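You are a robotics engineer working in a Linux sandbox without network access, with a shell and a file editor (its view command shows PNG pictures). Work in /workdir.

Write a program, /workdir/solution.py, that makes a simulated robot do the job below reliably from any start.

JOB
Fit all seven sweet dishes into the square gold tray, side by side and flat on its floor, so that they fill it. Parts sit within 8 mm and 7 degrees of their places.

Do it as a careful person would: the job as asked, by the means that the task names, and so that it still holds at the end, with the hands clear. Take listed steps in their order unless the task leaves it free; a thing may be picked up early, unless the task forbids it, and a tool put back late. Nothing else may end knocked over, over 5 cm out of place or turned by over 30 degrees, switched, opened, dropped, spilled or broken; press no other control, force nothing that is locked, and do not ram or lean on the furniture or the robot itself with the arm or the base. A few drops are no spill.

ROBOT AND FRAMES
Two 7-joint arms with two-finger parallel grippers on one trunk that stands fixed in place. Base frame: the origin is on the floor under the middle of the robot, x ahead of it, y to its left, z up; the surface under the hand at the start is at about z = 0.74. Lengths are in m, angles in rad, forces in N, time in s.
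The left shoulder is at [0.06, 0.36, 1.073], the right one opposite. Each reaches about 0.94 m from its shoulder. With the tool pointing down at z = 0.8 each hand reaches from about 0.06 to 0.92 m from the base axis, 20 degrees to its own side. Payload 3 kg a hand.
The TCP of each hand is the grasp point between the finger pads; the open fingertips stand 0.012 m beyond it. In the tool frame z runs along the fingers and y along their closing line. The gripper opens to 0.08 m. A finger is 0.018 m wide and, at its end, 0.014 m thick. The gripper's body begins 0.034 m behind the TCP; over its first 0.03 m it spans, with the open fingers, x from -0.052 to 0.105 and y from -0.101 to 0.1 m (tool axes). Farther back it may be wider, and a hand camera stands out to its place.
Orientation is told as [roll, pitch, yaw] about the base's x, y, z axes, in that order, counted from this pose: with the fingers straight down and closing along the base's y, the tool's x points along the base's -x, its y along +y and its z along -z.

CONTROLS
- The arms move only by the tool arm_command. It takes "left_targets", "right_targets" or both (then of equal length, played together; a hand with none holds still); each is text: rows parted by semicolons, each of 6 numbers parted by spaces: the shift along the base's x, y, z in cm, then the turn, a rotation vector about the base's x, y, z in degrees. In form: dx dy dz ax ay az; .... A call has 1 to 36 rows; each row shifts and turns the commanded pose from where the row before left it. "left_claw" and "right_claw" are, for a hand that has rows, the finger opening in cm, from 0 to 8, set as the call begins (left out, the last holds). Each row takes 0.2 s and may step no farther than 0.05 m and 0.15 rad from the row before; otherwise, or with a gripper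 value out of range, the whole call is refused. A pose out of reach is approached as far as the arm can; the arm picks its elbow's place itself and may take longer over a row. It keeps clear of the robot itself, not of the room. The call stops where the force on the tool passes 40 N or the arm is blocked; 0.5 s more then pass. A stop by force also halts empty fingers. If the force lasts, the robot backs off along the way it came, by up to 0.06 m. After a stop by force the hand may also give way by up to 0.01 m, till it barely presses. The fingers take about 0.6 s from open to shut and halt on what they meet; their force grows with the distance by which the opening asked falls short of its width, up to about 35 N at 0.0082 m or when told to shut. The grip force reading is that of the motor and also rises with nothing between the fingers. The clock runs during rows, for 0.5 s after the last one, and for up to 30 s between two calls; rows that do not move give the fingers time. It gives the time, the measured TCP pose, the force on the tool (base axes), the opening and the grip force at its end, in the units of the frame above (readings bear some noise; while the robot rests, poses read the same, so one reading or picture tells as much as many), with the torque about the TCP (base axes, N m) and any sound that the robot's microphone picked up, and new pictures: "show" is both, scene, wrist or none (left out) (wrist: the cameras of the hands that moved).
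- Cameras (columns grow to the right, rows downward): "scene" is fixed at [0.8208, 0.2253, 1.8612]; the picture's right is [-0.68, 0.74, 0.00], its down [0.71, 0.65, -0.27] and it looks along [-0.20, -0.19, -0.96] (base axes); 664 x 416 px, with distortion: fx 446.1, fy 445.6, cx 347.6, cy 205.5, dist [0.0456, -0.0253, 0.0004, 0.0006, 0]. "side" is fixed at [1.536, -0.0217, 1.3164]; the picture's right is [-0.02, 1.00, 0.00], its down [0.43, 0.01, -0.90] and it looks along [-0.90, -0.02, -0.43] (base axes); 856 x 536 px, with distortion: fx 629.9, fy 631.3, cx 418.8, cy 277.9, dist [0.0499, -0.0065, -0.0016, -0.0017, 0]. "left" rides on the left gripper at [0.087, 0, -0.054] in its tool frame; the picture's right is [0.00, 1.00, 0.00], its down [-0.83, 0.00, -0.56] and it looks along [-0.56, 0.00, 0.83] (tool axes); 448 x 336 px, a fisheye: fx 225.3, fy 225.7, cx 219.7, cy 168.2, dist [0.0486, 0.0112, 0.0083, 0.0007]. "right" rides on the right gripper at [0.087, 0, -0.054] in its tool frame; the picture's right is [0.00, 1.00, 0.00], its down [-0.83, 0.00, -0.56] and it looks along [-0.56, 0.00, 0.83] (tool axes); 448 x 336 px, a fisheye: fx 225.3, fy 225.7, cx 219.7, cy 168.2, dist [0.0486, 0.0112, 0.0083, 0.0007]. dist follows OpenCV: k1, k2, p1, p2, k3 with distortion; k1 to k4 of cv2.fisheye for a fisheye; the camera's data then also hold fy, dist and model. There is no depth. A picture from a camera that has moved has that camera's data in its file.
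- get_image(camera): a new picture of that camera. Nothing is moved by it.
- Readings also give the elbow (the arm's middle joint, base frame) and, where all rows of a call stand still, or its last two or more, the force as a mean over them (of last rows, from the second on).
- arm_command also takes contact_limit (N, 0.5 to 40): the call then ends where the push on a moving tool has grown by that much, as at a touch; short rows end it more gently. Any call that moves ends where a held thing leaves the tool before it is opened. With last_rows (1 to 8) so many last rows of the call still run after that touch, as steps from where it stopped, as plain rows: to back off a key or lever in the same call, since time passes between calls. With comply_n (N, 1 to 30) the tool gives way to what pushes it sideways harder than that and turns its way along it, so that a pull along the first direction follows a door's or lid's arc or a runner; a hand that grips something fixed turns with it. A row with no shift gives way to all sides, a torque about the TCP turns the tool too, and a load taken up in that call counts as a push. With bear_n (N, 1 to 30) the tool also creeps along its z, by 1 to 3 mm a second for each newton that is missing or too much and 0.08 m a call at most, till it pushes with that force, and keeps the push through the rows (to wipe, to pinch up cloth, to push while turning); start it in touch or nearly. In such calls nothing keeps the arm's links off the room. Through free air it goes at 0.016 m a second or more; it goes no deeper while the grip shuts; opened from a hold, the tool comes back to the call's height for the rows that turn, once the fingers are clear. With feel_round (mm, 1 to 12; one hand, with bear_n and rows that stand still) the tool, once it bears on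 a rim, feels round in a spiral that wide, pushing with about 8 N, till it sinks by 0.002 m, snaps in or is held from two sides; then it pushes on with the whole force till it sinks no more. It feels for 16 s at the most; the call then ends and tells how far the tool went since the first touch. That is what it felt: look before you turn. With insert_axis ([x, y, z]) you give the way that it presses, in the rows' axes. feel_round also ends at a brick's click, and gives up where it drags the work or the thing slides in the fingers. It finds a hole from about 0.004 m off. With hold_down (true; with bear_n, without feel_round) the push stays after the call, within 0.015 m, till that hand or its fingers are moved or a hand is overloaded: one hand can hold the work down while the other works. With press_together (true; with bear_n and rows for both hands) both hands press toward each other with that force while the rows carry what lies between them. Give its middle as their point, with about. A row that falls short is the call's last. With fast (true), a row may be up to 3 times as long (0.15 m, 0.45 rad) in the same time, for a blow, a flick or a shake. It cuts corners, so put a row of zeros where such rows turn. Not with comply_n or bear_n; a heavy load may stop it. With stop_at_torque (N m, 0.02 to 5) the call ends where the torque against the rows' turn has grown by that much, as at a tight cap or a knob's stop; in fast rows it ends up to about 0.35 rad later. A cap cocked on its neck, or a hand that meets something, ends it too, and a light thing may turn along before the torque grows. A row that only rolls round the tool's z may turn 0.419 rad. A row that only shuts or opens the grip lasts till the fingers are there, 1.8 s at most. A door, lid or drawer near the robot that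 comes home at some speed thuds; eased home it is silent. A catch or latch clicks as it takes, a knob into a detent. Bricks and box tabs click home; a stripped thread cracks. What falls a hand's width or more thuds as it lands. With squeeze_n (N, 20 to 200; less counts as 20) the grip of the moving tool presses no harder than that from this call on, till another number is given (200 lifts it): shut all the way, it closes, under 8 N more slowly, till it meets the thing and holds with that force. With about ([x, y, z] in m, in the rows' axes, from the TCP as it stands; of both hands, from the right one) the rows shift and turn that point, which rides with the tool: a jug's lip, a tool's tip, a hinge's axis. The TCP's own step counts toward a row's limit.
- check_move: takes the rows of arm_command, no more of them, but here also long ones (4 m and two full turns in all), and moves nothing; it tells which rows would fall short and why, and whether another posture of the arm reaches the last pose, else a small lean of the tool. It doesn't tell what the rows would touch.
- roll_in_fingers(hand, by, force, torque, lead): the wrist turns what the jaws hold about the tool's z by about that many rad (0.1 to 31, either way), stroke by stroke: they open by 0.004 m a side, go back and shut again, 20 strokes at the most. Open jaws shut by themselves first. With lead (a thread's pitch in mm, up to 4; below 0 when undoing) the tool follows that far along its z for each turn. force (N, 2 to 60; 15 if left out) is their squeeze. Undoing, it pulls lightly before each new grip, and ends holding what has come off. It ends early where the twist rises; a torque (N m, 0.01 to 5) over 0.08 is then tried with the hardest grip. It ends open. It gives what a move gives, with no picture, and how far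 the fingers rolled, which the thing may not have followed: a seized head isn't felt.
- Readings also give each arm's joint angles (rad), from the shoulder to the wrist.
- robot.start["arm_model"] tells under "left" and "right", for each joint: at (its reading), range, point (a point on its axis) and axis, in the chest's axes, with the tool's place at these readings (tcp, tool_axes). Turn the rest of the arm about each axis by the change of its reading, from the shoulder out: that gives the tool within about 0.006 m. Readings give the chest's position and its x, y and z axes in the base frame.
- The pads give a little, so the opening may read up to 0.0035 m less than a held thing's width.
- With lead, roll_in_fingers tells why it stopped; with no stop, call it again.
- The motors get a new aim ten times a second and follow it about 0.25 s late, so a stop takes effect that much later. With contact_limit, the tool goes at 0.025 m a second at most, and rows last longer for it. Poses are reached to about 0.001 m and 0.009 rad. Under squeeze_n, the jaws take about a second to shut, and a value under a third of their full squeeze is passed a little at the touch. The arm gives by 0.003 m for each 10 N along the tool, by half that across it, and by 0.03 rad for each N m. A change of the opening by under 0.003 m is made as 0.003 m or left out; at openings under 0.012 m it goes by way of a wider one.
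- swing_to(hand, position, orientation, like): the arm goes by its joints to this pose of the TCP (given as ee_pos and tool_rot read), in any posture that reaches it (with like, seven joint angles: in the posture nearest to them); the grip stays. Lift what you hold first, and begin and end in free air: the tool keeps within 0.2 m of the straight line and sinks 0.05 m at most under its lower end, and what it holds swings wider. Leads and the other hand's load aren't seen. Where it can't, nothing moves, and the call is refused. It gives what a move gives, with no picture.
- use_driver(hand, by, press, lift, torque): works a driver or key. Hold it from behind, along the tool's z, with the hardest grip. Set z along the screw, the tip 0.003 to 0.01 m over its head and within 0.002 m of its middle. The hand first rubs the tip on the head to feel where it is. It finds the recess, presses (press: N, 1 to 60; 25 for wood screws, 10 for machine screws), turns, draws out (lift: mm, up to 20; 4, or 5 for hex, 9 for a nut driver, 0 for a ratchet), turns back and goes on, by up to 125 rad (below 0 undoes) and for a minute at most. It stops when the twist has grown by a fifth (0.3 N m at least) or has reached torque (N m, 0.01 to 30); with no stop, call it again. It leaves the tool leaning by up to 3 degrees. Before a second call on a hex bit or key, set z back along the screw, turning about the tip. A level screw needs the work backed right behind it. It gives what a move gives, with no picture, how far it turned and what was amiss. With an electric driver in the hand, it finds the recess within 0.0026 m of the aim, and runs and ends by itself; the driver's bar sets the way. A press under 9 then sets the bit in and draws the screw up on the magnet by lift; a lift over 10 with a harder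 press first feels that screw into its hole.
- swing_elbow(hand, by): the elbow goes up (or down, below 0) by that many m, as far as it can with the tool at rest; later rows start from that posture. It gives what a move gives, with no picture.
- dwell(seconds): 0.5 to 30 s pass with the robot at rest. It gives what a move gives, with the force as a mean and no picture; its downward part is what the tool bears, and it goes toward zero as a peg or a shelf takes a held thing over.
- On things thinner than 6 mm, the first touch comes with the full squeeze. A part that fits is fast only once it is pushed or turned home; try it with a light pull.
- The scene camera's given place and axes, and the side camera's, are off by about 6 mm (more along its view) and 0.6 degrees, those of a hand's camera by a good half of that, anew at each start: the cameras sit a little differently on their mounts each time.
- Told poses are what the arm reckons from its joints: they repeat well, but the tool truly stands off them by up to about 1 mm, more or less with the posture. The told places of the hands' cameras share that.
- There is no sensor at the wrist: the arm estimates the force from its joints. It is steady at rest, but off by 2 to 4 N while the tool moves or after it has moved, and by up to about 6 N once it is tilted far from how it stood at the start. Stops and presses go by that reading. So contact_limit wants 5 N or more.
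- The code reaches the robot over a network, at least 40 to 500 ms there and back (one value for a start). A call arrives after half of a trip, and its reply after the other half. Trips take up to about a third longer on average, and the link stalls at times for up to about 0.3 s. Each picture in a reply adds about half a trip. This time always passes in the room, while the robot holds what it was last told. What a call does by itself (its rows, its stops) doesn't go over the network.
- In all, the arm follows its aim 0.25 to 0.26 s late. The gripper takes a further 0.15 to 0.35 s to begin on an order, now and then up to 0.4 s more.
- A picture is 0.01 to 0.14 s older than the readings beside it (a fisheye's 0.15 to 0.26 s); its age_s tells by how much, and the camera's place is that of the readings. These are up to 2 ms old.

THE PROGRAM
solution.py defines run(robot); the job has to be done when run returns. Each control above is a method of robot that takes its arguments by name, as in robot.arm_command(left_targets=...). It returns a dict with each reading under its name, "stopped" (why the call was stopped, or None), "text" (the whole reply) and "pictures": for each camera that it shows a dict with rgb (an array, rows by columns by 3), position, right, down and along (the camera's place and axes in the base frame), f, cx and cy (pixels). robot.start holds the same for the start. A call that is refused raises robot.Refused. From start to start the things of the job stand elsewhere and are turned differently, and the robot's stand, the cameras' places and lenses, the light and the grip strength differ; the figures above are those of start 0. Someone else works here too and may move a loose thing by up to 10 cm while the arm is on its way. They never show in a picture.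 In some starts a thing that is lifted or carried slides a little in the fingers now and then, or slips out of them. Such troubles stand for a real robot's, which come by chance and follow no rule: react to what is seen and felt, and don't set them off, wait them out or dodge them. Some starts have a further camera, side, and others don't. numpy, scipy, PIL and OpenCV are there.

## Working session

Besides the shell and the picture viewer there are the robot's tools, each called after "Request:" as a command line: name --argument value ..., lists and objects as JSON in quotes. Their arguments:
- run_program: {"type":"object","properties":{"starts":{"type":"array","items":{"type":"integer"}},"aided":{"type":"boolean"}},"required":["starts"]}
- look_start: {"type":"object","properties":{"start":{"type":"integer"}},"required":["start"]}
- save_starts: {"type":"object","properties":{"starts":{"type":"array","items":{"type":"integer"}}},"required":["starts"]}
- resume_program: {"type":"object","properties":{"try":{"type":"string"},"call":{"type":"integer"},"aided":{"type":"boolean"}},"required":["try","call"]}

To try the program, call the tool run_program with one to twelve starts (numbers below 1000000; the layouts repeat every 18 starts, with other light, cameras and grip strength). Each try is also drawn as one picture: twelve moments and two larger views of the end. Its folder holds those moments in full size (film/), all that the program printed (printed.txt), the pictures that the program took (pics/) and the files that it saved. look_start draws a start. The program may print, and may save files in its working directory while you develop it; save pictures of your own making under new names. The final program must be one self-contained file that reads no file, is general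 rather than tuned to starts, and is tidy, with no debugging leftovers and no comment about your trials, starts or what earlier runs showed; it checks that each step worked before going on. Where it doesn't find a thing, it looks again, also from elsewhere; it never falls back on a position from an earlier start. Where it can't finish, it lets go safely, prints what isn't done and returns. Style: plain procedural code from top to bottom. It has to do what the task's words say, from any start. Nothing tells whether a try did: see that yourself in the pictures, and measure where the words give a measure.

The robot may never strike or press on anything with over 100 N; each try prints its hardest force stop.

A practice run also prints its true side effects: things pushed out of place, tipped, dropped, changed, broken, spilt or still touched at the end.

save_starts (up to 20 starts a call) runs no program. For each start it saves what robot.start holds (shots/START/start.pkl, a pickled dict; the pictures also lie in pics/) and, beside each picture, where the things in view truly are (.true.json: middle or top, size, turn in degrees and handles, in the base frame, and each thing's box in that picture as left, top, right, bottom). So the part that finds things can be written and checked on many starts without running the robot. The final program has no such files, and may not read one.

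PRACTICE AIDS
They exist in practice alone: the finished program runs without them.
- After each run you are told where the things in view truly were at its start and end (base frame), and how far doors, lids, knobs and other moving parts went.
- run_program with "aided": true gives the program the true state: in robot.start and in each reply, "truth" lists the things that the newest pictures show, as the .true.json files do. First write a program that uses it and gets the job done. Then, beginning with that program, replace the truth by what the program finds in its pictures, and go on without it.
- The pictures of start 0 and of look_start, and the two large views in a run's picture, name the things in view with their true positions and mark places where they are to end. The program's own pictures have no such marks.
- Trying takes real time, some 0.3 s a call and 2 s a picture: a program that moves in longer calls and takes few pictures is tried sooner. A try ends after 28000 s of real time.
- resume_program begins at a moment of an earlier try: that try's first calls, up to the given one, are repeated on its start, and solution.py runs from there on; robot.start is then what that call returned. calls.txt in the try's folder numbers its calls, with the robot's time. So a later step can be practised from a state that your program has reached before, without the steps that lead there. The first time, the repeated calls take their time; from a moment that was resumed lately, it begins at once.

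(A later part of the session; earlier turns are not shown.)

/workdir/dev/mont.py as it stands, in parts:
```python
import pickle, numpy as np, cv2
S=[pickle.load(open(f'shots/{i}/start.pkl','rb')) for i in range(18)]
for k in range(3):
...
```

View /workdir/view/z.png

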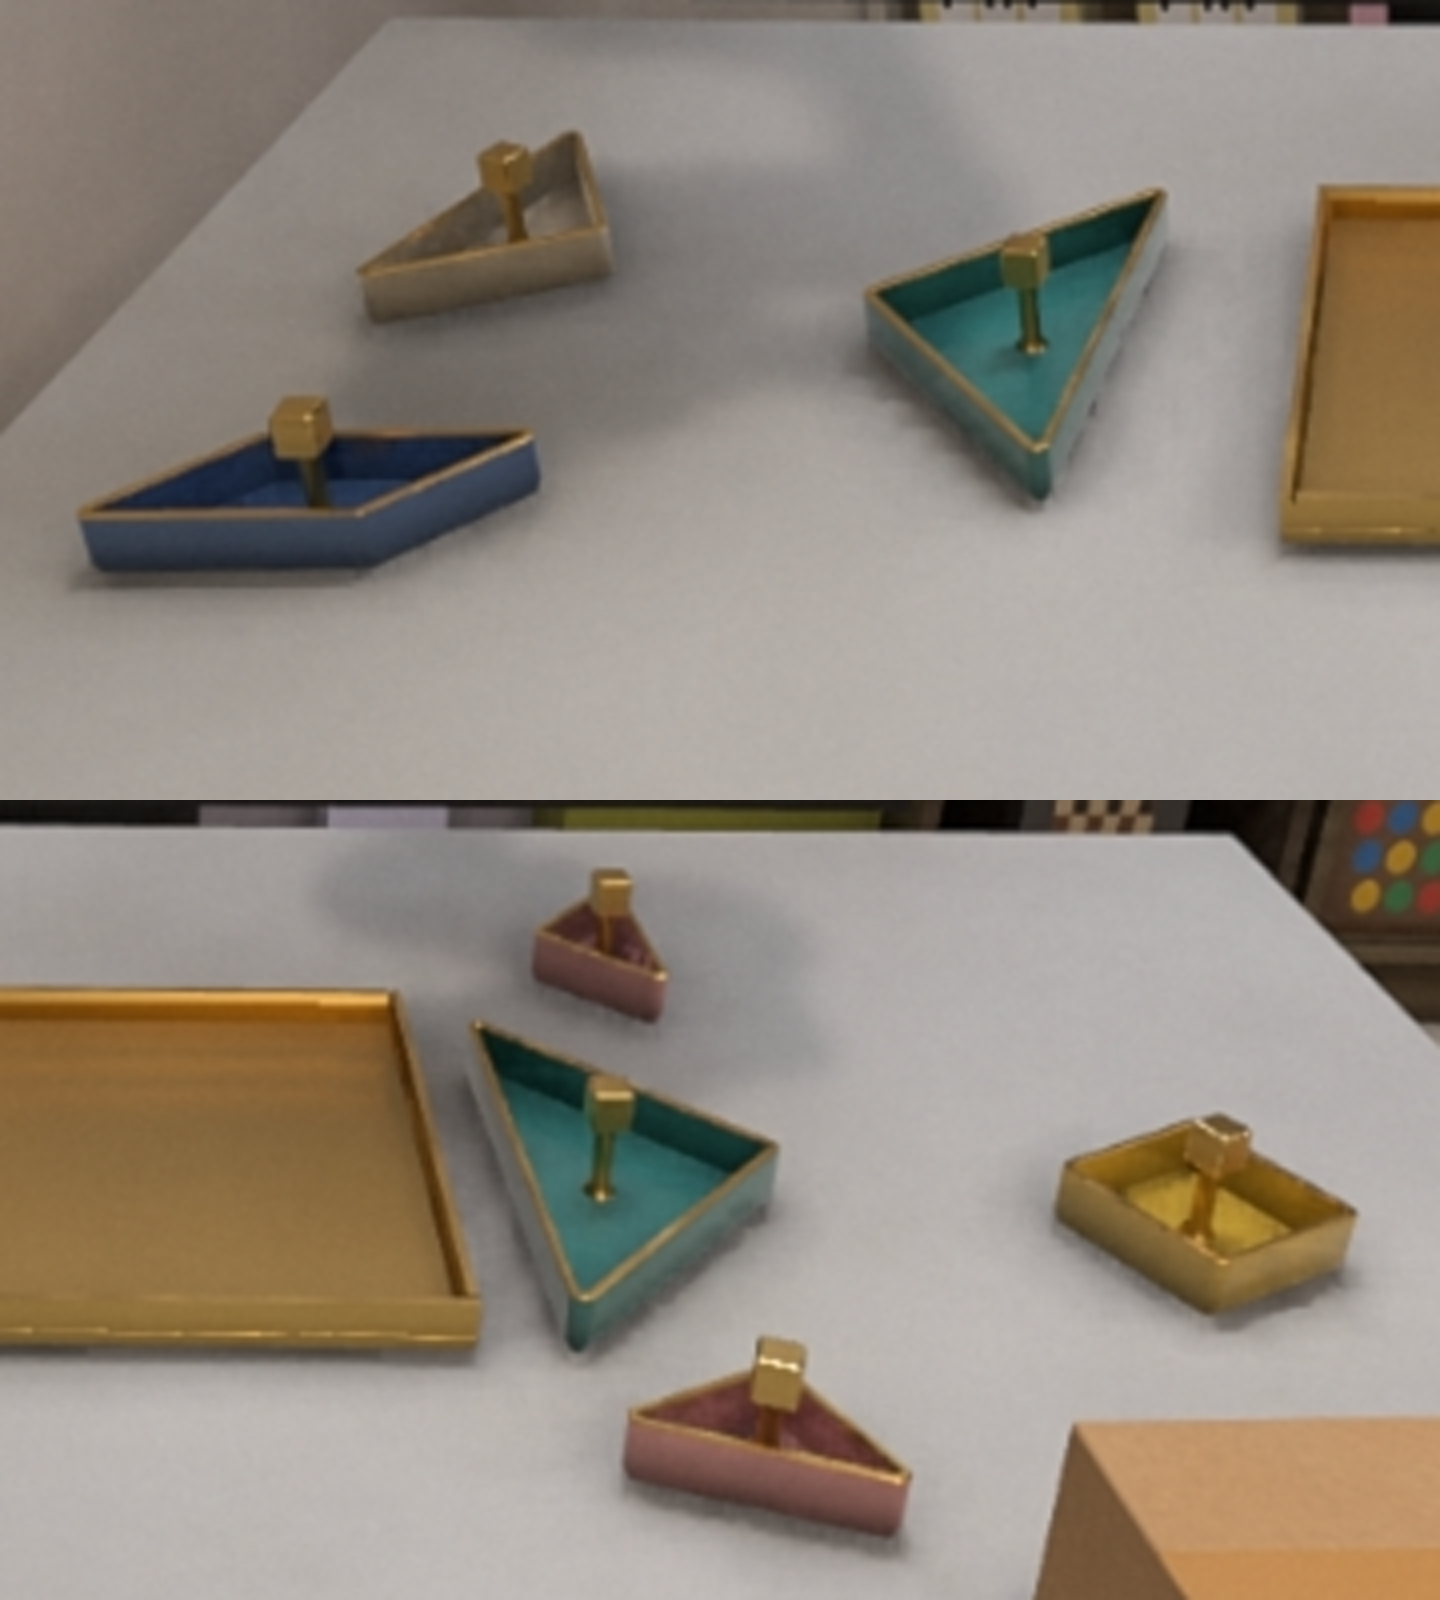

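View /workdir/view/z2.png

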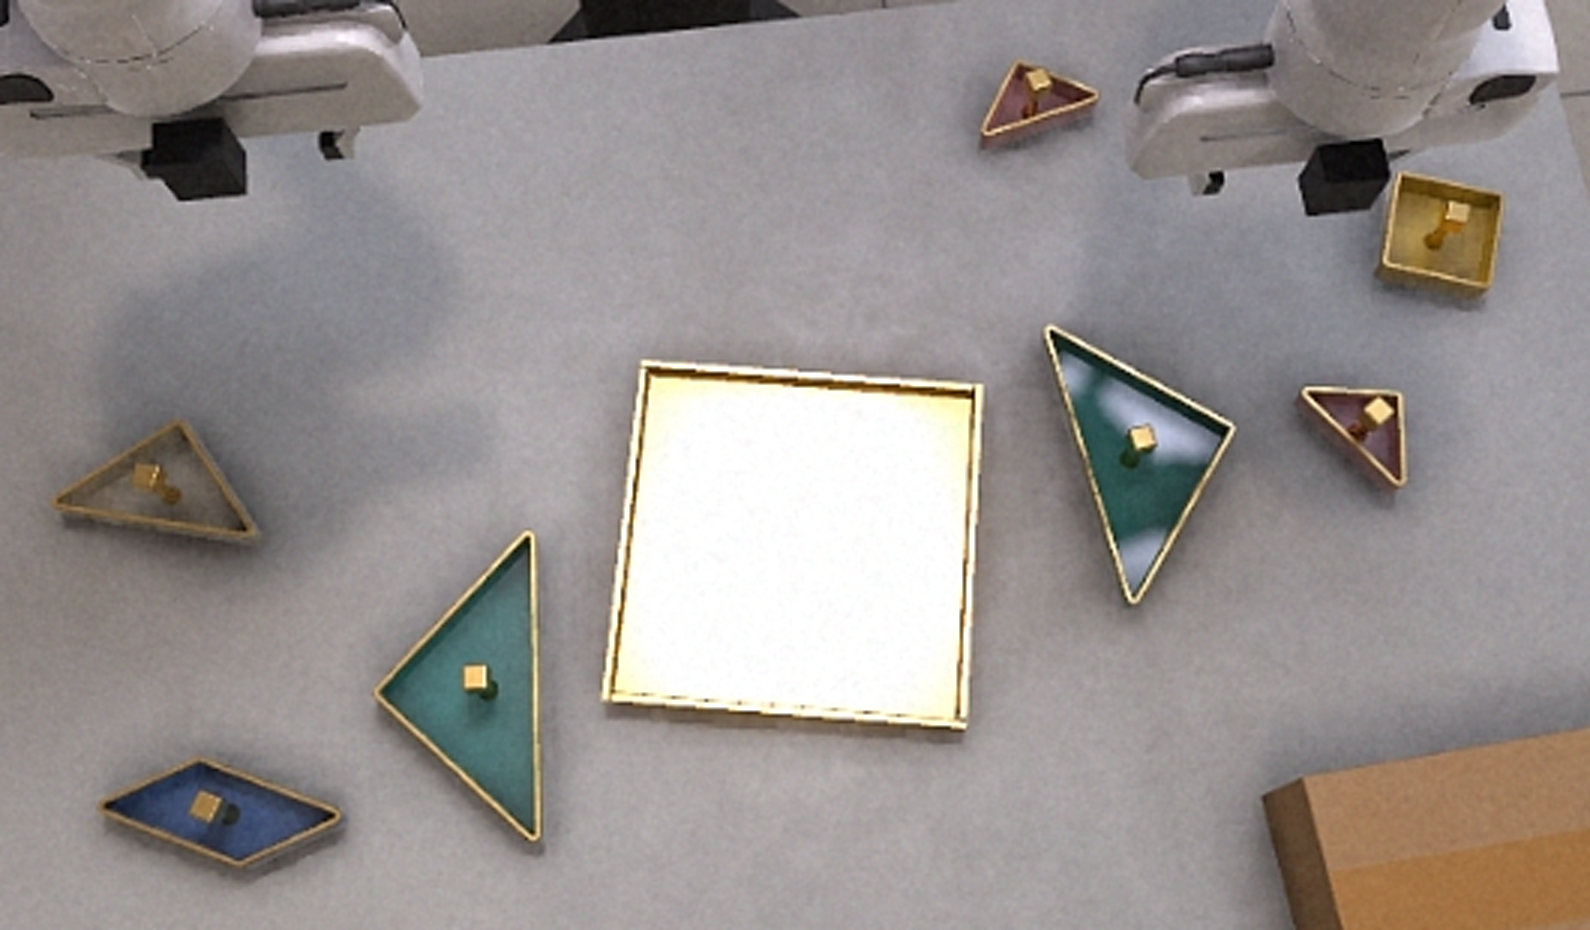

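```bash
cd /workdir; cat > dev/basic.py <<'E'
import numpy as np, pickle, cv2
from scipy.spatial.transform import Rotation as Rot
R0=np.diag([-1.,1,-1])
def pose(r,h): return np.array(r[h+'_ee_pos']), Rot.from_euler('xyz',r[h+'_tool_rot']).as_matrix()@R0
def Rz(a): return Rot.from_euler('z',a).as_matrix()
class A: pass
def go(robot,S,h,p,R,claw=None,step=0.04,**kw):
    p0,Ra=pose(S.r,h)
    rv=Rot.from_matrix(R@Ra.T).as_rotvec(); d=np.array(p)-p0
    n=int(max(1,np.ceil(np.linalg.norm(d)/step),np.ceil(np.linalg.norm(rv)/0.14)))
    row=' '.join('%.4f'%v for v in list(d/n*100)+list(np.degrees(rv/n)))
    a={h+'_targets':';'.join([row]*n+['0 0 0 0 0 0']*2)}
    if claw is not None: a[h+'_claw']=claw
    S.r=robot.arm_command(**a,**kw)
    p1,R1=pose(S.r,h)
    print(h,'t',S.r['t'],'err mm',np.round((p1-p)*1000,1),'deg',np.round(np.degrees(Rot.from_matrix(R1@R.T).as_rotvec()),2),S.r['stopped'],S.r[h+'_wrist_force'],S.r[h+'_width'],S.r[h+'_joint angles'])
    return S.r
E
cat dev/basic.py > solution.py; cat >> solution.py <<'E'
def run(robot):
    S=A(); S.r=robot.start; T=robot.start['truth']; print(T)
    log=[]
    def snap(h,tag):
        r=robot.get_image(camera=h); log.append((tag,h,r)); 
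        if len(log)==1: print({k:v for k,v in r.items() if k!='pictures'})
    go(robot,S,'right',[0.4,-0.42,1.0],R0)
    go(robot,S,'left',[0.4,0.42,1.0],R0)
    snap('scene','home')
    seen=set()
    for h in ['left','right']:
        for t in T:
            c=np.array(t['centre'])
            if (t['name'],tuple(c)) in seen and 'tray' not in t['name']: continue
            if 'tray' in t['name']:
                if (h,'tray') in seen: continue
                seen.add((h,'tray'))
                for yaw,z,dx in [(0,0.95,0),(70,0.92,0),(-70,0.92,0),(0,0.84,-0.06)]:
                    go(robot,S,h,[c[0]+dx,c[1],z],Rz(np.radians(yaw))@R0); snap(h,t['name'])
                go(robot,S,h,[c[0],c[1],0.9],R0)
                continue
            if 'dish' not in t['name'] or (c[1]>0)!=(h=='left') or c[0]>0.8: continue
            seen.add((t['name'],tuple(c)))
            for yaw,z in [(0,0.88),(60,0.86),(-60,0.84),(0,0.82)]:
                go(robot,S,h,[c[0],c[1],z],Rz(np.radians(yaw))@R0); snap(h,t['name'])
            go(robot,S,h,[c[0],c[1],0.9],R0)
        go(robot,S,h,[0.4,0.42 if h=='left' else -0.42,1.0],R0)
    print(robot.check_move(right_targets='47 25 -21 0 0 0'))
    pickle.dump(log,open('log.pkl','wb'))
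E
```

```text
(no output)
```

Request:
run_program --starts '[0]' --aided true

```text
start 0: the program ran to its end; ended at 153 s after 78 calls; force stops 0; side effects: none; picture: runs/002_start0/film.png
truly, at the start (base frame, m): gold sweet tray middle [0.653, 0.024, 0.751], turned -90.0 degrees; large teal dish middle [0.667, 0.222, 0.767], turned 2.0 degrees; large teal dish middle [0.64, -0.223, 0.767], turned 173.0 degrees; cream dish middle [0.571, -0.433, 0.767], turned -20.0 degrees; slanted blue dish middle [0.762, -0.448, 0.767], turned 92.0 degrees; small pink dish middle [0.829, 0.23, 0.767], turned 71.0 degrees; square yellow dish middle [0.692, 0.431, 0.767], turned -62.0 degrees; small pink dish middle [0.483, 0.235, 0.767], turned -177.0 degrees
truly, at the end (base frame, m): gold sweet tray middle [0.653, 0.024, 0.751], turned -90.0 degrees; large teal dish middle [0.667, 0.222, 0.767], turned 2.0 degrees; large teal dish middle [0.64, -0.223, 0.767], turned 173.0 degrees; cream dish middle [0.571, -0.433, 0.767], turned -20.0 degrees; slanted blue dish middle [0.762, -0.448, 0.767], turned 92.0 degrees; small pink dish middle [0.829, 0.23, 0.767], turned 71.0 degrees; square yellow dish middle [0.692, 0.431, 0.767], turned -62.0 degrees; small pink dish middle [0.483, 0.235, 0.767], turned -177.0 degrees
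t 132.3 err mm [-0.2  0.   0.1] deg [-0.11 -0.29 -0.11] None [0.8, 0.3, 0.8] 0.08 [-0.206, 0.173, 0.065, 2.346, -0.021, 0.618, -0.126]
right t 134.7 err mm [-0.4  0.5  0. ] deg [-0.11  0.    0.  ] None [-0.5, -0.5, 1.7] 0.08 [-0.166, 0.702, 0.051, 1.539, -0.044, 0.901, -0.098]
right t 138.2 err mm [ 0.4 -0.4  0. ] deg [-0.1   0.06 -0.13] None [-0.2, -0.7, 3.0] 0.08 [-0.312, 0.754, 0.232, 1.531, -0.208, 0.883, -1.054]
right t 143.2 err mm [ 1.  -0.6  0.7] deg [0.26 0.02 0.3 ] None [1.0, -0.7, 0.3] 0.08 [0.0, 0.778, -0.154, 1.525, 0.148, 0.85, 0.834]
right t 146.8 err mm [-0.3 -0.1 -0.5] deg [ 0.11 -0.11 -0.23] None [-0.2, 0.3, 0.5] 0.08 [-0.157, 0.805, 0.038, 1.532, -0.037, 0.803, -0.103]
right t 149.3 err mm [0.  0.5 0. ] deg [ 0.   -0.29  0.29] None [1.6, 0.0, 0.8] 0.08 [-0.159, 0.67, 0.042, 1.539, -0.031, 0.927, -0.112]
right t 152.6 err mm [-0.5  0.1  0.1] deg [ 0.    0.23 -0.29] None [-0.3, -1.8, 0.1] 0.08 [-0.216, -0.541, 0.045, 2.796, 0.03, 0.89, -0.192]
{'stopped': None, 'text': 'right hand would fall short: row 1 (row 1: the arm is stretched; short by 0.032 m and 0.0 rad; no clear posture reaches the last pose from here)', 'right hand would fall short': 'row 1 (row 1: the arm is stretched; short by 0.032 m and 0.0 rad; no clear posture reaches the last pose from here)', 'truth': [{'name': 'gold sweet tray', 'centre': [0.653, 0.024, 0.751], 'size': [0.234, 0.234, 0.022], 'yaw': -90.0, 'tilt': 0, 'foot_top_z': [0.74, 0.762]}, {'name': 'large teal dish', 'centre': [0.667, 0.222, 0.767], 'size': [0.201, 0.106, 0.054], 'yaw': 2.0, 'tilt': 0, 'foot_top_z': [0.74, 0.794]}, {'name': 'large teal dish', 'centre': [0.64, -0.223, 0.767], 'size': [0.201, 0.106, 0.054], 'yaw': 173.0, 'tilt': 0, 'foot_top_z': [0.74, 0.794]}, {'name': 'cream dish', 'centre': [0.571, -0.433, 0.767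], 'size': [0.136, 0.074, 0.054], 'yaw': -20.0, 'tilt': 0, 'foot_top_z': [0.74, 0.794]}, {'name': 'slanted blue dish', 'centre': [0.762, -0.448, 0.767], 'size': [0.146, 0.053, 0.054], 'yaw': 92.0, 'tilt': 0, 'foot_top_z': [0.74, 0.794]}, {'name': 'small pink dish', 'centre': [0.829, 0.23, 0.767], 'size': [0.091, 0.051, 0.054], 'yaw': 71.0, 'tilt': 0, 'foot_top_z': [0.74, 0.794]}, {'name': 'square yellow dish', 'centre': [0.692, 0.431, 0.767], 'size': [0.076, 0.076, 0.054], 'yaw': -62.0, 'tilt': 0, 'foot_top_z': [0.74, 0.794]}, {'name': 'small pink dish', 'centre': [0.483, 0.235, 0.767], 'size': [0.091, 0.051, 0.054], 'yaw': -177.0, 'tilt': 0, 'foot_top_z': [0.74, 0.794]}], 'pictures': {}}
```

```bash
cd /workdir; ls runs/002_start0 runs/002_start0/pics | head -40; head -c 5000 runs/002_start0/printed.txt | tail -c 3700; head -20 runs/002_start0/calls.txt
cat > dev/m2.py <<'E'
import pickle, numpy as np, cv2,sys
L=pickle.load(open('runs/002_start0/log.pkl','rb'))
ims=[r['pictures'][h]['rgb'] for t,h,r in L[1:]]
print(len(ims))
for k in range(0,len(ims),16):
    b=ims[k:k+16]
    while len(b)%4: b.append(b[0]*0)
    cv2.imwrite(f'view/w{k//16}.png',np.vstack([np.hstack(b[i:i+4]) for i in range(0,len(b),4)])[:,:,::-1])
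E
python3 dev/m2.py
```

```text
runs/002_start0:
calls.txt
film
film.png
log.pkl
pics
printed.txt
solution.py

runs/002_start0/pics:
000_left.json
000_left.png
000_right.json
000_right.png
000_scene.json
000_scene.png
000_side.json
000_side.png
004_scene.json
004_scene.png
006_left.json
006_left.png
009_left.json
009_left.png
012_left.json
012_left.png
014_left.json
014_left.png
018_left.json
018_left.png
021_left.json
021_left.png
023_left.json
023_left.png
026_left.json
026_left.png
030_left.json
030_left.png
033_left.json
033_left.png
.887, -0.108]
left t 5.1 err mm [ 0.1 -0.2 -0.3] deg [-0.11  0.11  0.06] None [0.3, -0.1, -2.6] 0.08 [0.026, -0.55, -0.209, 2.796, -0.14, 0.894, -0.065]
{'stopped': None, 'text': 'taken', 'taken': '', 'truth': [{'name': 'gold sweet tray', 'centre': [0.653, 0.024, 0.751], 'size': [0.234, 0.234, 0.022], 'yaw': -90.0, 'tilt': 0, 'foot_top_z': [0.74, 0.762]}, {'name': 'large teal dish', 'centre': [0.667, 0.222, 0.767], 'size': [0.201, 0.106, 0.054], 'yaw': 2.0, 'tilt': 0, 'foot_top_z': [0.74, 0.794]}, {'name': 'large teal dish', 'centre': [0.64, -0.223, 0.767], 'size': [0.201, 0.106, 0.054], 'yaw': 173.0, 'tilt': 0, 'foot_top_z': [0.74, 0.794]}, {'name': 'cream dish', 'centre': [0.571, -0.433, 0.767], 'size': [0.136, 0.074, 0.054], 'yaw': -20.0, 'tilt': 0, 'foot_top_z': [0.74, 0.794]}, {'name': 'slanted blue dish', 'centre': [0.762, -0.448, 0.767], 'size': [0.146, 0.053, 0.054], 'yaw': 92.0, 'tilt': 0, 'foot_top_z': [0.74, 0.794]}, {'name': 'small pink dish', 'centre': [0.829, 0.23, 0.767], 'size': [0.091, 0.051, 0.054], 'yaw': 71.0, 'tilt': 0, 'foot_top_z': [0.74, 0.794]}, {'name': 'square yellow dish', 'centre': [0.692, 0.431, 0.767], 'size': [0.076, 0.076, 0.054], 'yaw': -62.0, 'tilt': 0, 'foot_top_z': [0.74, 0.794]}, {'name': 'small pink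 dish', 'centre': [0.483, 0.235, 0.767], 'size': [0.091, 0.051, 0.054], 'yaw': -177.0, 'tilt': 0, 'foot_top_z': [0.74, 0.794]}]}
left t 9.4 err mm [0.4 0.  1. ] deg [-0.    0.11  0.06] None [0.0, 2.7, -2.5] 0.08 [0.41, 0.529, 0.124, 1.639, -0.073, 0.979, 0.56]
left t 13.1 err mm [1.1 0.1 0.1] deg [ 0.58 -0.09  0.02] None [0.7, 1.7, -1.5] 0.08 [0.588, 0.571, -0.086, 1.653, 0.045, 0.923, 1.71]
left t 18.7 err mm [-1.4 -0.1 -0.1] deg [ 0.16  0.06 -0.19] None [3.3, 1.8, -2.7] 0.08 [0.234, 0.59, 0.333, 1.66, -0.232, 0.934, -0.571]
left t 22.4 err mm [ 0.7 -0.6 -0.2] deg [-0.11  0.17  0.11] None [-0.1, 2.1, -1.3] 0.08 [0.457, 0.569, 0.108, 1.901, -0.087, 0.679, 0.62]
left t 25.0 err mm [-0.2  0.8  0.2] deg [ 0.17 -0.17  0.  ] None [-0.1, 3.3, -4.2] 0.08 [0.428, 0.595, 0.101, 1.67, -0.08, 0.88, 0.564]
left t 27.3 err mm [ 0.1 -0.6  0.4] deg [ 0.17 -0.17  0.11] None [-1.3, 0.6, -3.8] 0.08 [0.178, 0.469, 0.049, 1.941, -0.038, 0.73, 0.251]
left t 30.8 err mm [-0.1  0.4 -0.2] deg [-0.33 -0.01  0.1 ] None [1.9, 3.0, -1.8] 0.08 [0.346, 0.51, -0.129, 1.941, 0.108, 0.695, 1.199]
left t 35.8 err mm [0.1 0.5 0.4] deg [ 0.2   0.11 -0.39] None [0.7, 1.9, -0.6] 0.08 [-0.014, 0.56, 0.246, 1.932, -0.213, 0.675, -0.691]
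left t 39.3 err mm [-0.4 -0.3  0.6] deg [-0.29 -0.29 -0.12] None [-0.2, 3.7, -2.0] 0.08 [0.18, 0.583, 0.045, 1.939, -0.035, 0.614, 0.243]
left t 41.6 err mm [-0.1 -0.5  0.5] deg [0.  0.  0.4] None [0.1, 2.0, -3.6] 0.08 [0.18, 0.435, 0.047, 1.936, -0.028, 0.773, 0.25]
left t 44.1 err mm [ 0.3  0.1 -0.4] deg [ 0.11  0.11 -0.4 ] None [-1.4, 2.9, -3.0] 0.08 [-0.089, 0.506, -0.024, 1.88, 0.014, 0.757, -0.127]
left t 47.7 err mm [ 0.4  0.1 -0.4] deg [-0.11 -0.2   0.1 ] None [1.0, 1.1, -2.3] 0.08 [0.082, 0.552, -0.206, 1.881, 0.166, 0.723, 0.831]
left t 52.6 err mm [ 0.5 -0.4  0.1] deg [-0.01 -0.21  0.13] None [-0.3, 1.9, -3.3] 0.08 [-0.283, 0.586, 0.18, 1.881, -0.157, 0.684, -1.056]
left t 56.1 err mm [0.  1.2 0.1] deg [ 0.11 -0.   -0.17] None [0.0, 2.4, -0.1] 0.08 [-0.093, 0.618, -0.023, 1.876, 0.017, 0.649, -0.126]
left t 58.5 err mm [-0.6 -0.8  0.1] deg [ 0.23 -0.   -0.17] None [1.4, 3.2, -1.9] 0.08 [-0.087, 0.468, -0.024, 1.881, 0.012, 0.792, -0.122]
left t 61.4 err mm [-0.1  0.8  0.8] deg [-0.11  0.11  0.4 ] None [0.1, 3.2, -2.8] 0.08 [0.168, 0.044, 0.115, 2.597, -0.005, 0.503, 0.295]
left t 64.9 err mm [ 0.  -0.1 -0.6] deg [ 0.35 -0.2  -0.41] None [-0.1, 4.2, -2.2] 0.08 [0.232, 0.103, 0.054, 2.599, -0.028, 1 2.4 s arm_command
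2 5.1 s arm_command
3 5.5 s get_image
4 9.4 s arm_command
5 9.8 s get_image
6 13.1 s arm_command
7 13.6 s get_image
8 18.7 s arm_command
9 19.1 s get_image
10 22.4 s arm_command
11 22.9 s get_image
12 25.0 s arm_command
13 27.3 s arm_command
14 27.7 s get_image
15 30.8 s arm_command
16 31.2 s get_image
17 35.8 s arm_command
18 36.1 s get_image
19 39.3 s arm_command
20 39.7 s get_image
32
```

View /workdir/view/w0.png

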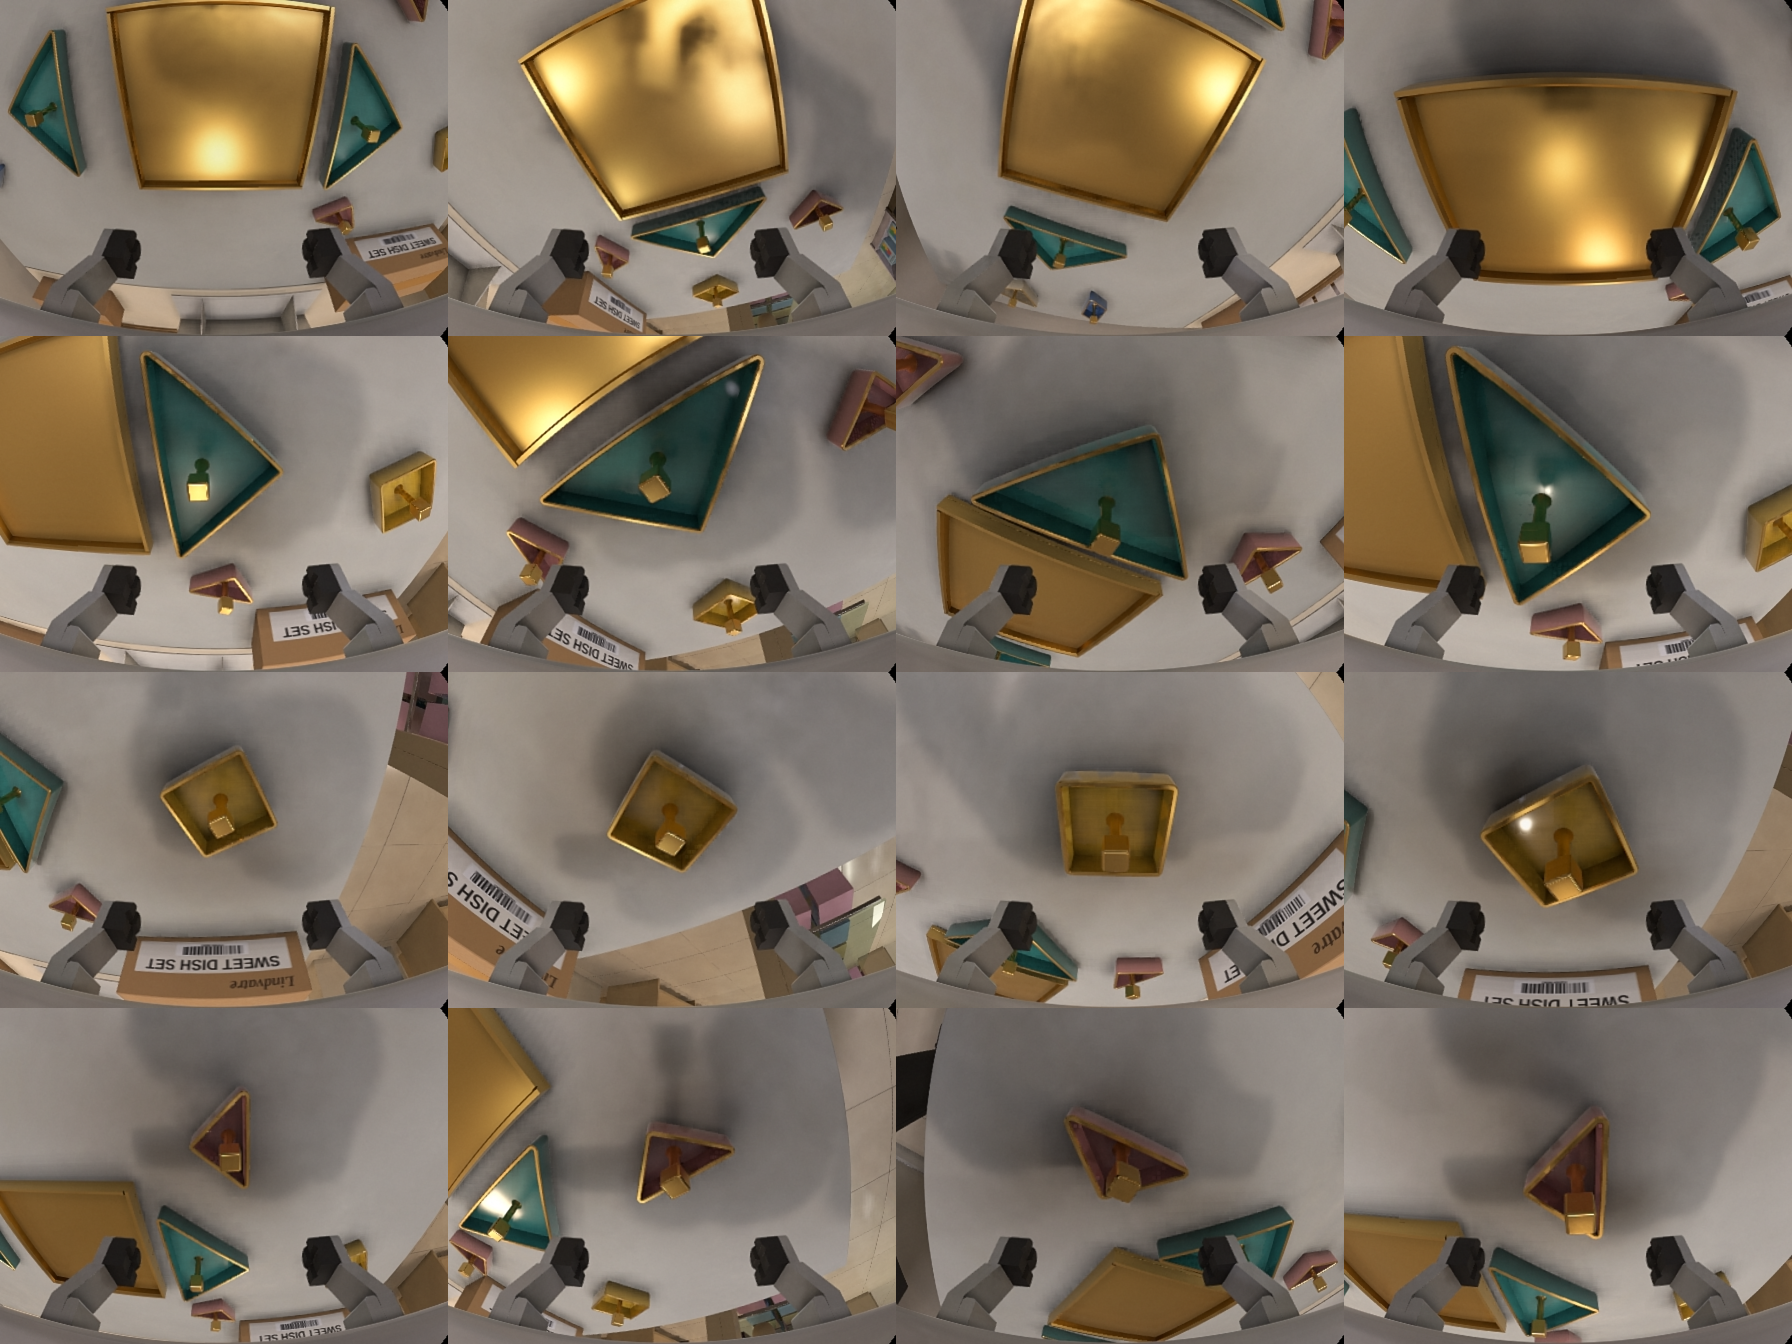

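View /workdir/view/w1.png

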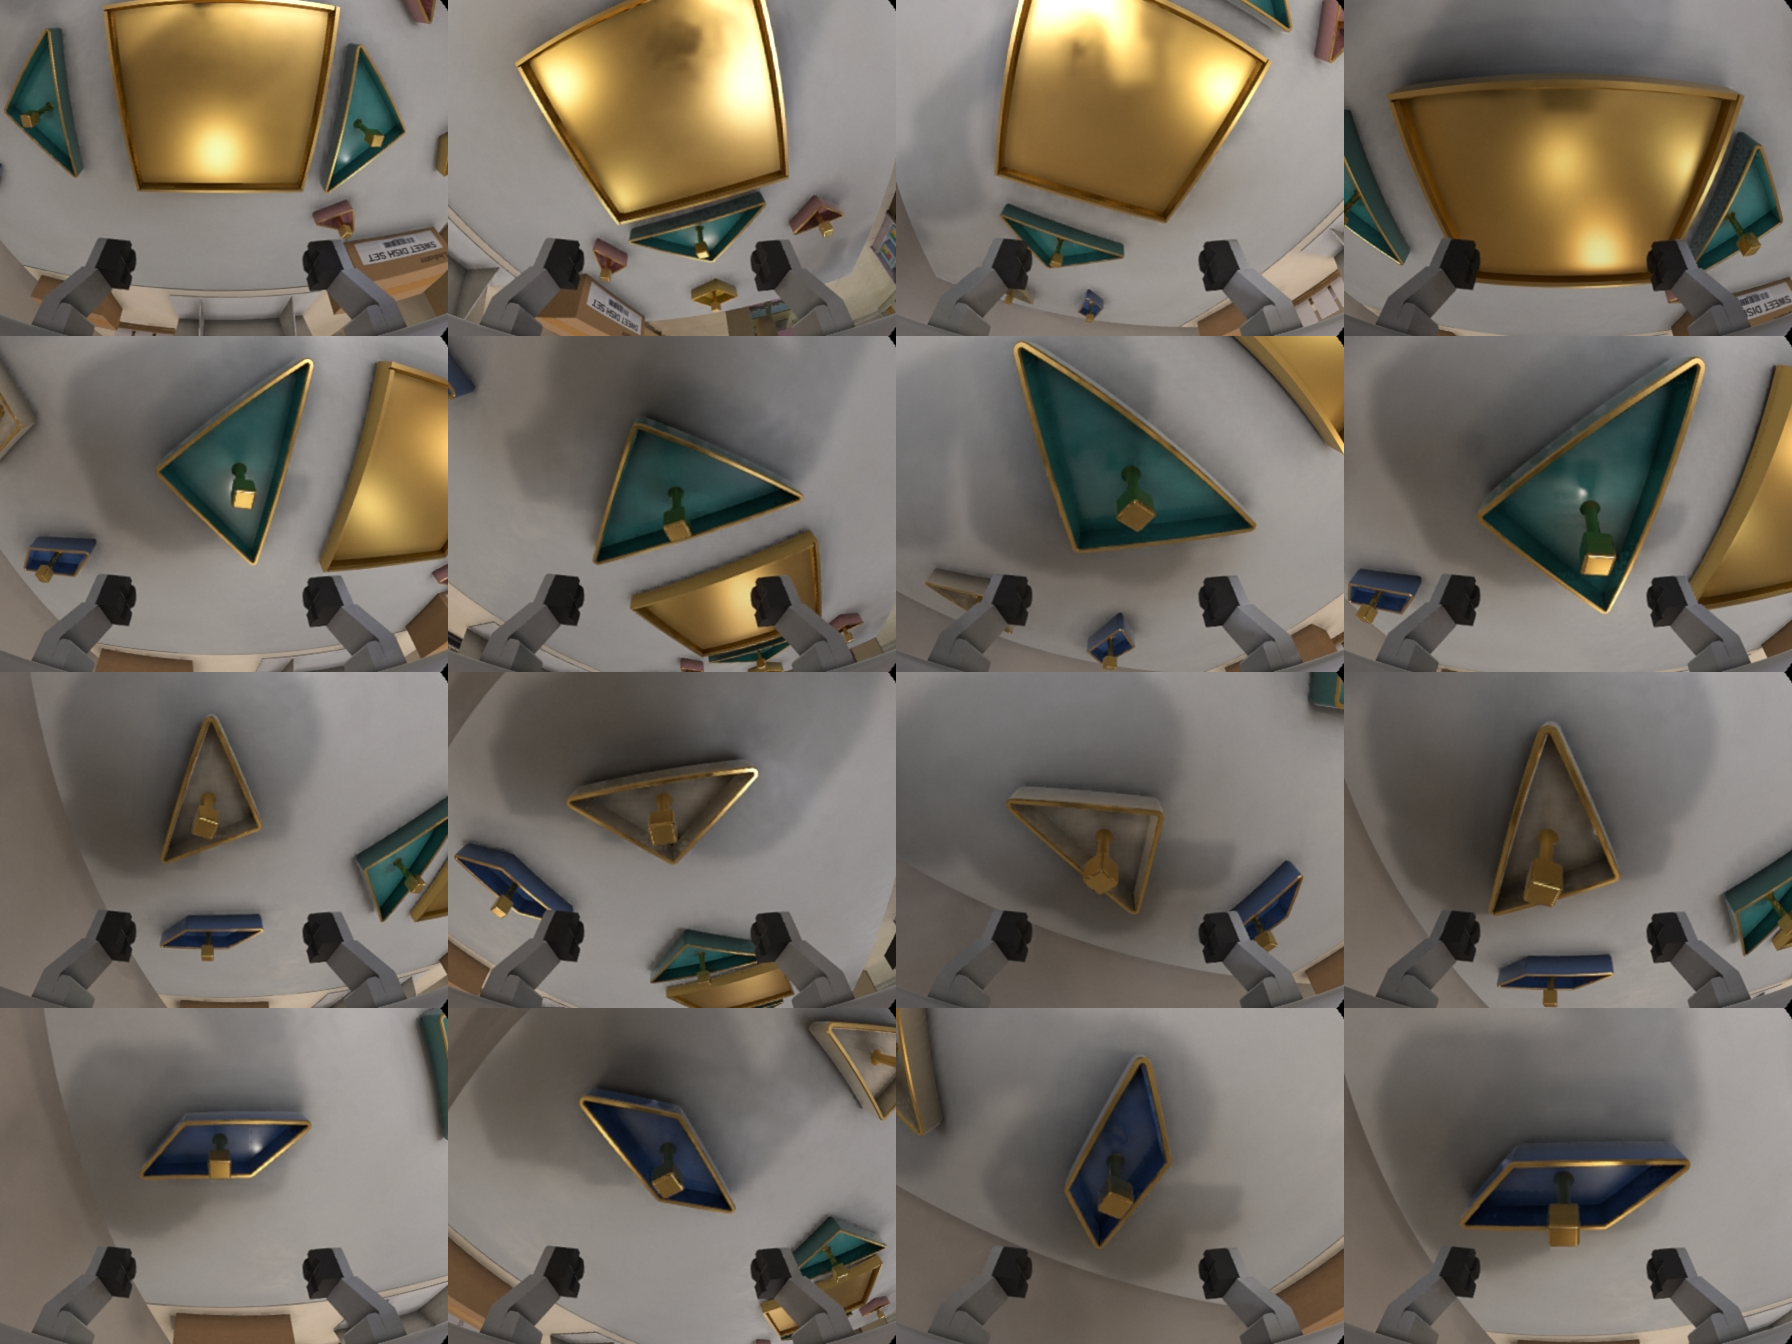

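```bash
cd /workdir; cat > dev/z.py <<'E'
import pickle, numpy as np, cv2,sys
L=pickle.load(open('runs/002_start0/log.pkl','rb'))
ims=[r['pictures'][h]['rgb'] for t,h,r in L[1:]]
def crop(i,x,y,w=200,h=160): 
    a=ims[i][y:y+h,x:x+w]; a=np.clip(255*(a/255.)**0.7,0,255).astype(np.uint8)
    return cv2.resize(a,None,fx=4,fy=4,interpolation=cv2.INTER_CUBIC)
cv2.imwrite('view/z.png',np.vstack([np.hstack([crop(3,20,50),crop(7,0,100)]),np.hstack([crop(10,120,70),crop(26,90,100)])])[:,:,::-1])
E
python3 dev/z.py
```

```text
(no output)
```

View /workdir/view/z.png

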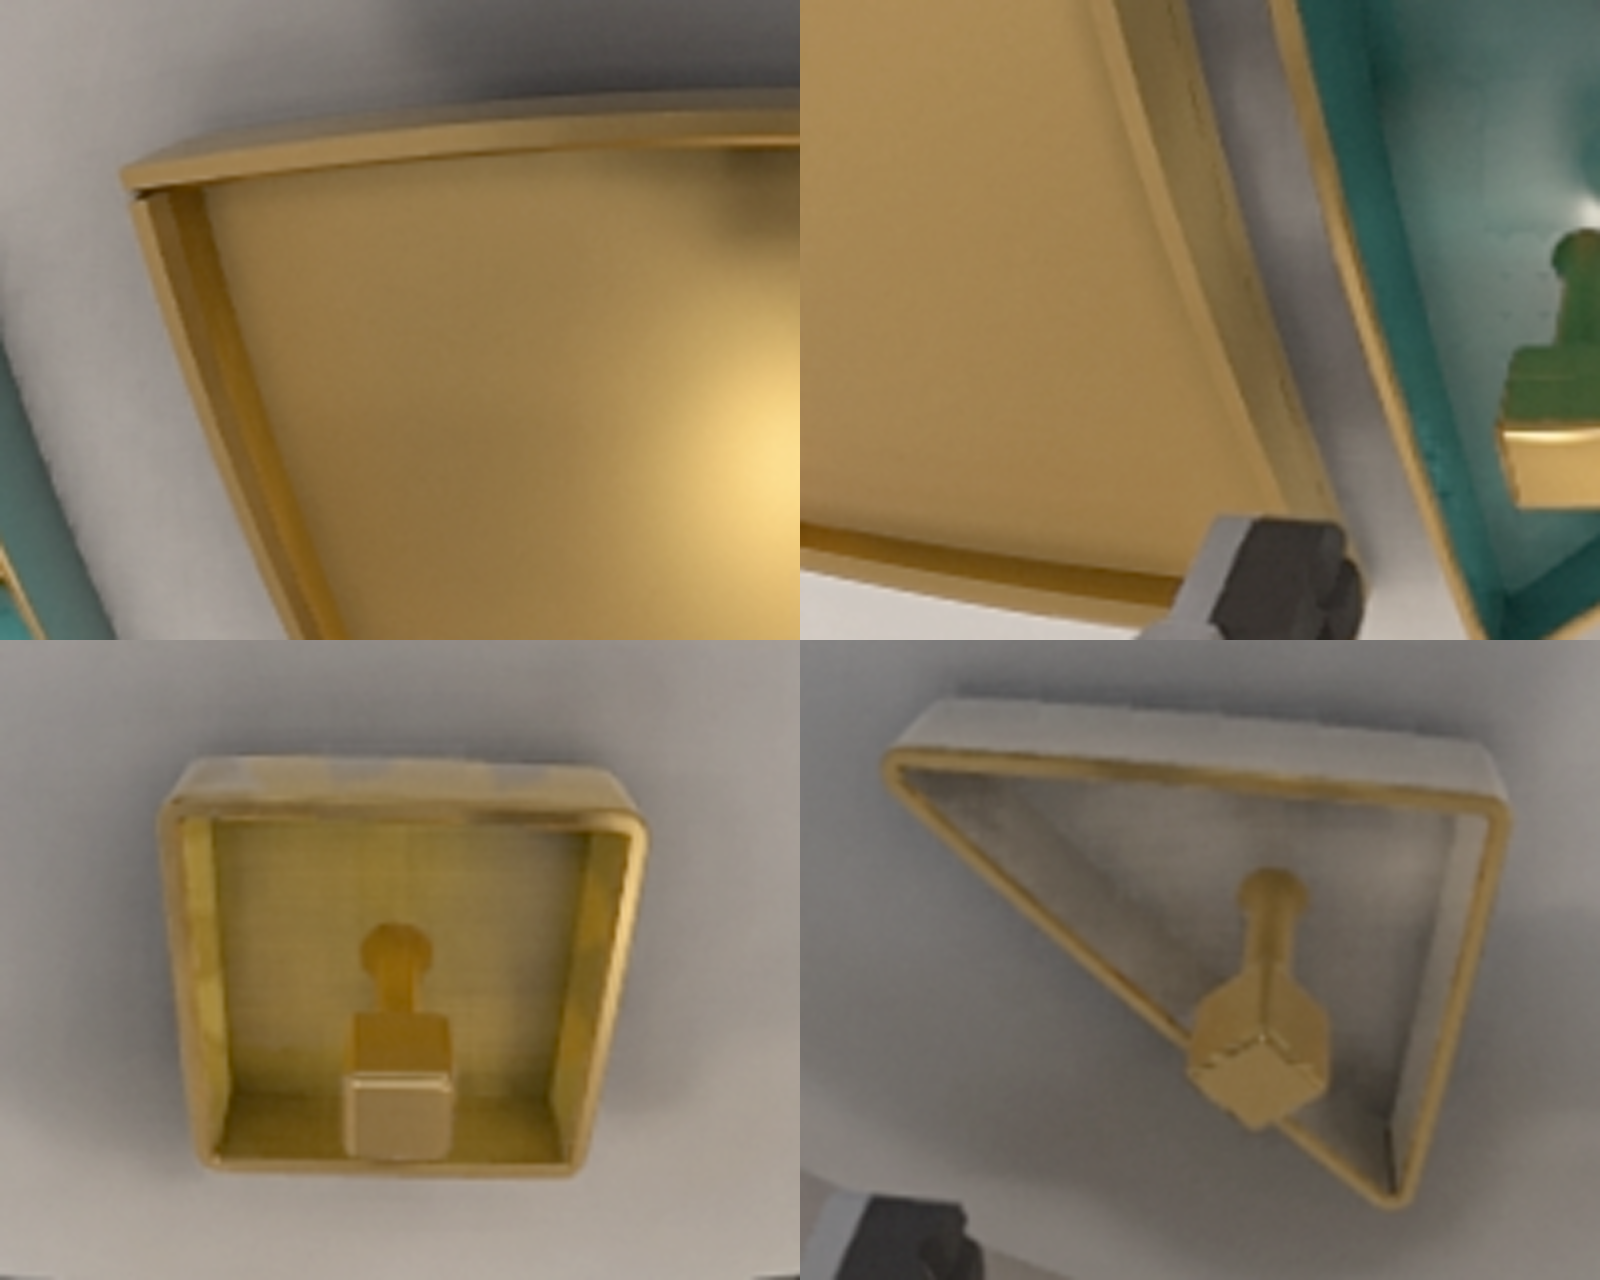

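```bash
cd /workdir; cat > dev/lib0.py <<'E'
import numpy as np, cv2, pickle, json
from scipy.spatial.transform import Rotation as Rot
def mkview(pic):
    return dict(rgb=pic['rgb'],p=np.array(pic['position'],float),R=Rot.from_matrix(np.column_stack([pic['right'],pic['down'],pic['along']])).as_matrix(),
                f=np.array([pic['f'],pic.get('fy',pic['f'])]),c=np.array([pic['cx'],pic['cy']]),dist=np.array(pic['dist']),fish=pic['model']=='fisheye')
def project(v,P):
    q=(P-v['p'])@v['R']; k=v['dist']
    if v['fish']:
        r=np.hypot(q[...,0],q[...,1])+1e-12; t=np.arctan2(r,q[...,2]); t2=t*t
        xy=q[...,:2]*(t*(1+t2*(k[0]+t2*(k[1]+t2*(k[2]+t2*k[3]))))/r)[...,None]
    else:
        x,y=q[...,0]/q[...,2],q[...,1]/q[...,2]; r2=np.minimum(x*x+y*y,1.5); g=1+r2*(k[0]+r2*(k[1]+r2*k[4]))
        xy=np.stack([x*g+2*k[2]*x*y+k[3]*(r2+2*x*x),y*g+k[2]*(r2+2*y*y)+2*k[3]*x*y],-1)
    return xy*v['f']+v['c']
def rect(v,z,x0,x1,y0,y1,res,img=None):
    X,Y=np.meshgrid(np.arange(x0,x1,res),np.arange(y0,y1,res),indexing='ij')
    uv=project(v,np.stack([X,Y,X*0+z],-1)).astype(np.float32)
    return cv2.remap(v['rgb'] if img is None else img,uv[...,0],uv[...,1],cv2.INTER_CUBIC)
E
cat > dev/r.py <<'E'
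import sys; sys.path.insert(0,'dev')
from lib0 import *
rows=[]
for i,c in [(1,'scene'),(5,'scene'),(13,'scene'),(15,'scene'),(13,'left')]:
    s=pickle.load(open(f'shots/{i}/start.pkl','rb')); v=mkview(s['pictures'][c])
    im=rect(v,0.763,0.35,0.92,-0.56,0.62,0.002).astype(np.float32)
    w=np.median(im.reshape(-1,3),0); n=im/w
    y=(n[...,0]+n[...,1])/2-n[...,2]
    y2=np.log((n[...,1]+0.1)/(n[...,2]+0.1))
    rows.append(np.hstack([im,np.repeat(np.clip(60+y*400,0,255)[...,None],3,2),np.repeat(np.clip(60+y2*400,0,255)[...,None],3,2)]))
cv2.imwrite('view/z.png',np.vstack(rows)[:,:,::-1].clip(0,255).astype(np.uint8))
E
python3 dev/r.py
```

```text
(no output)
```

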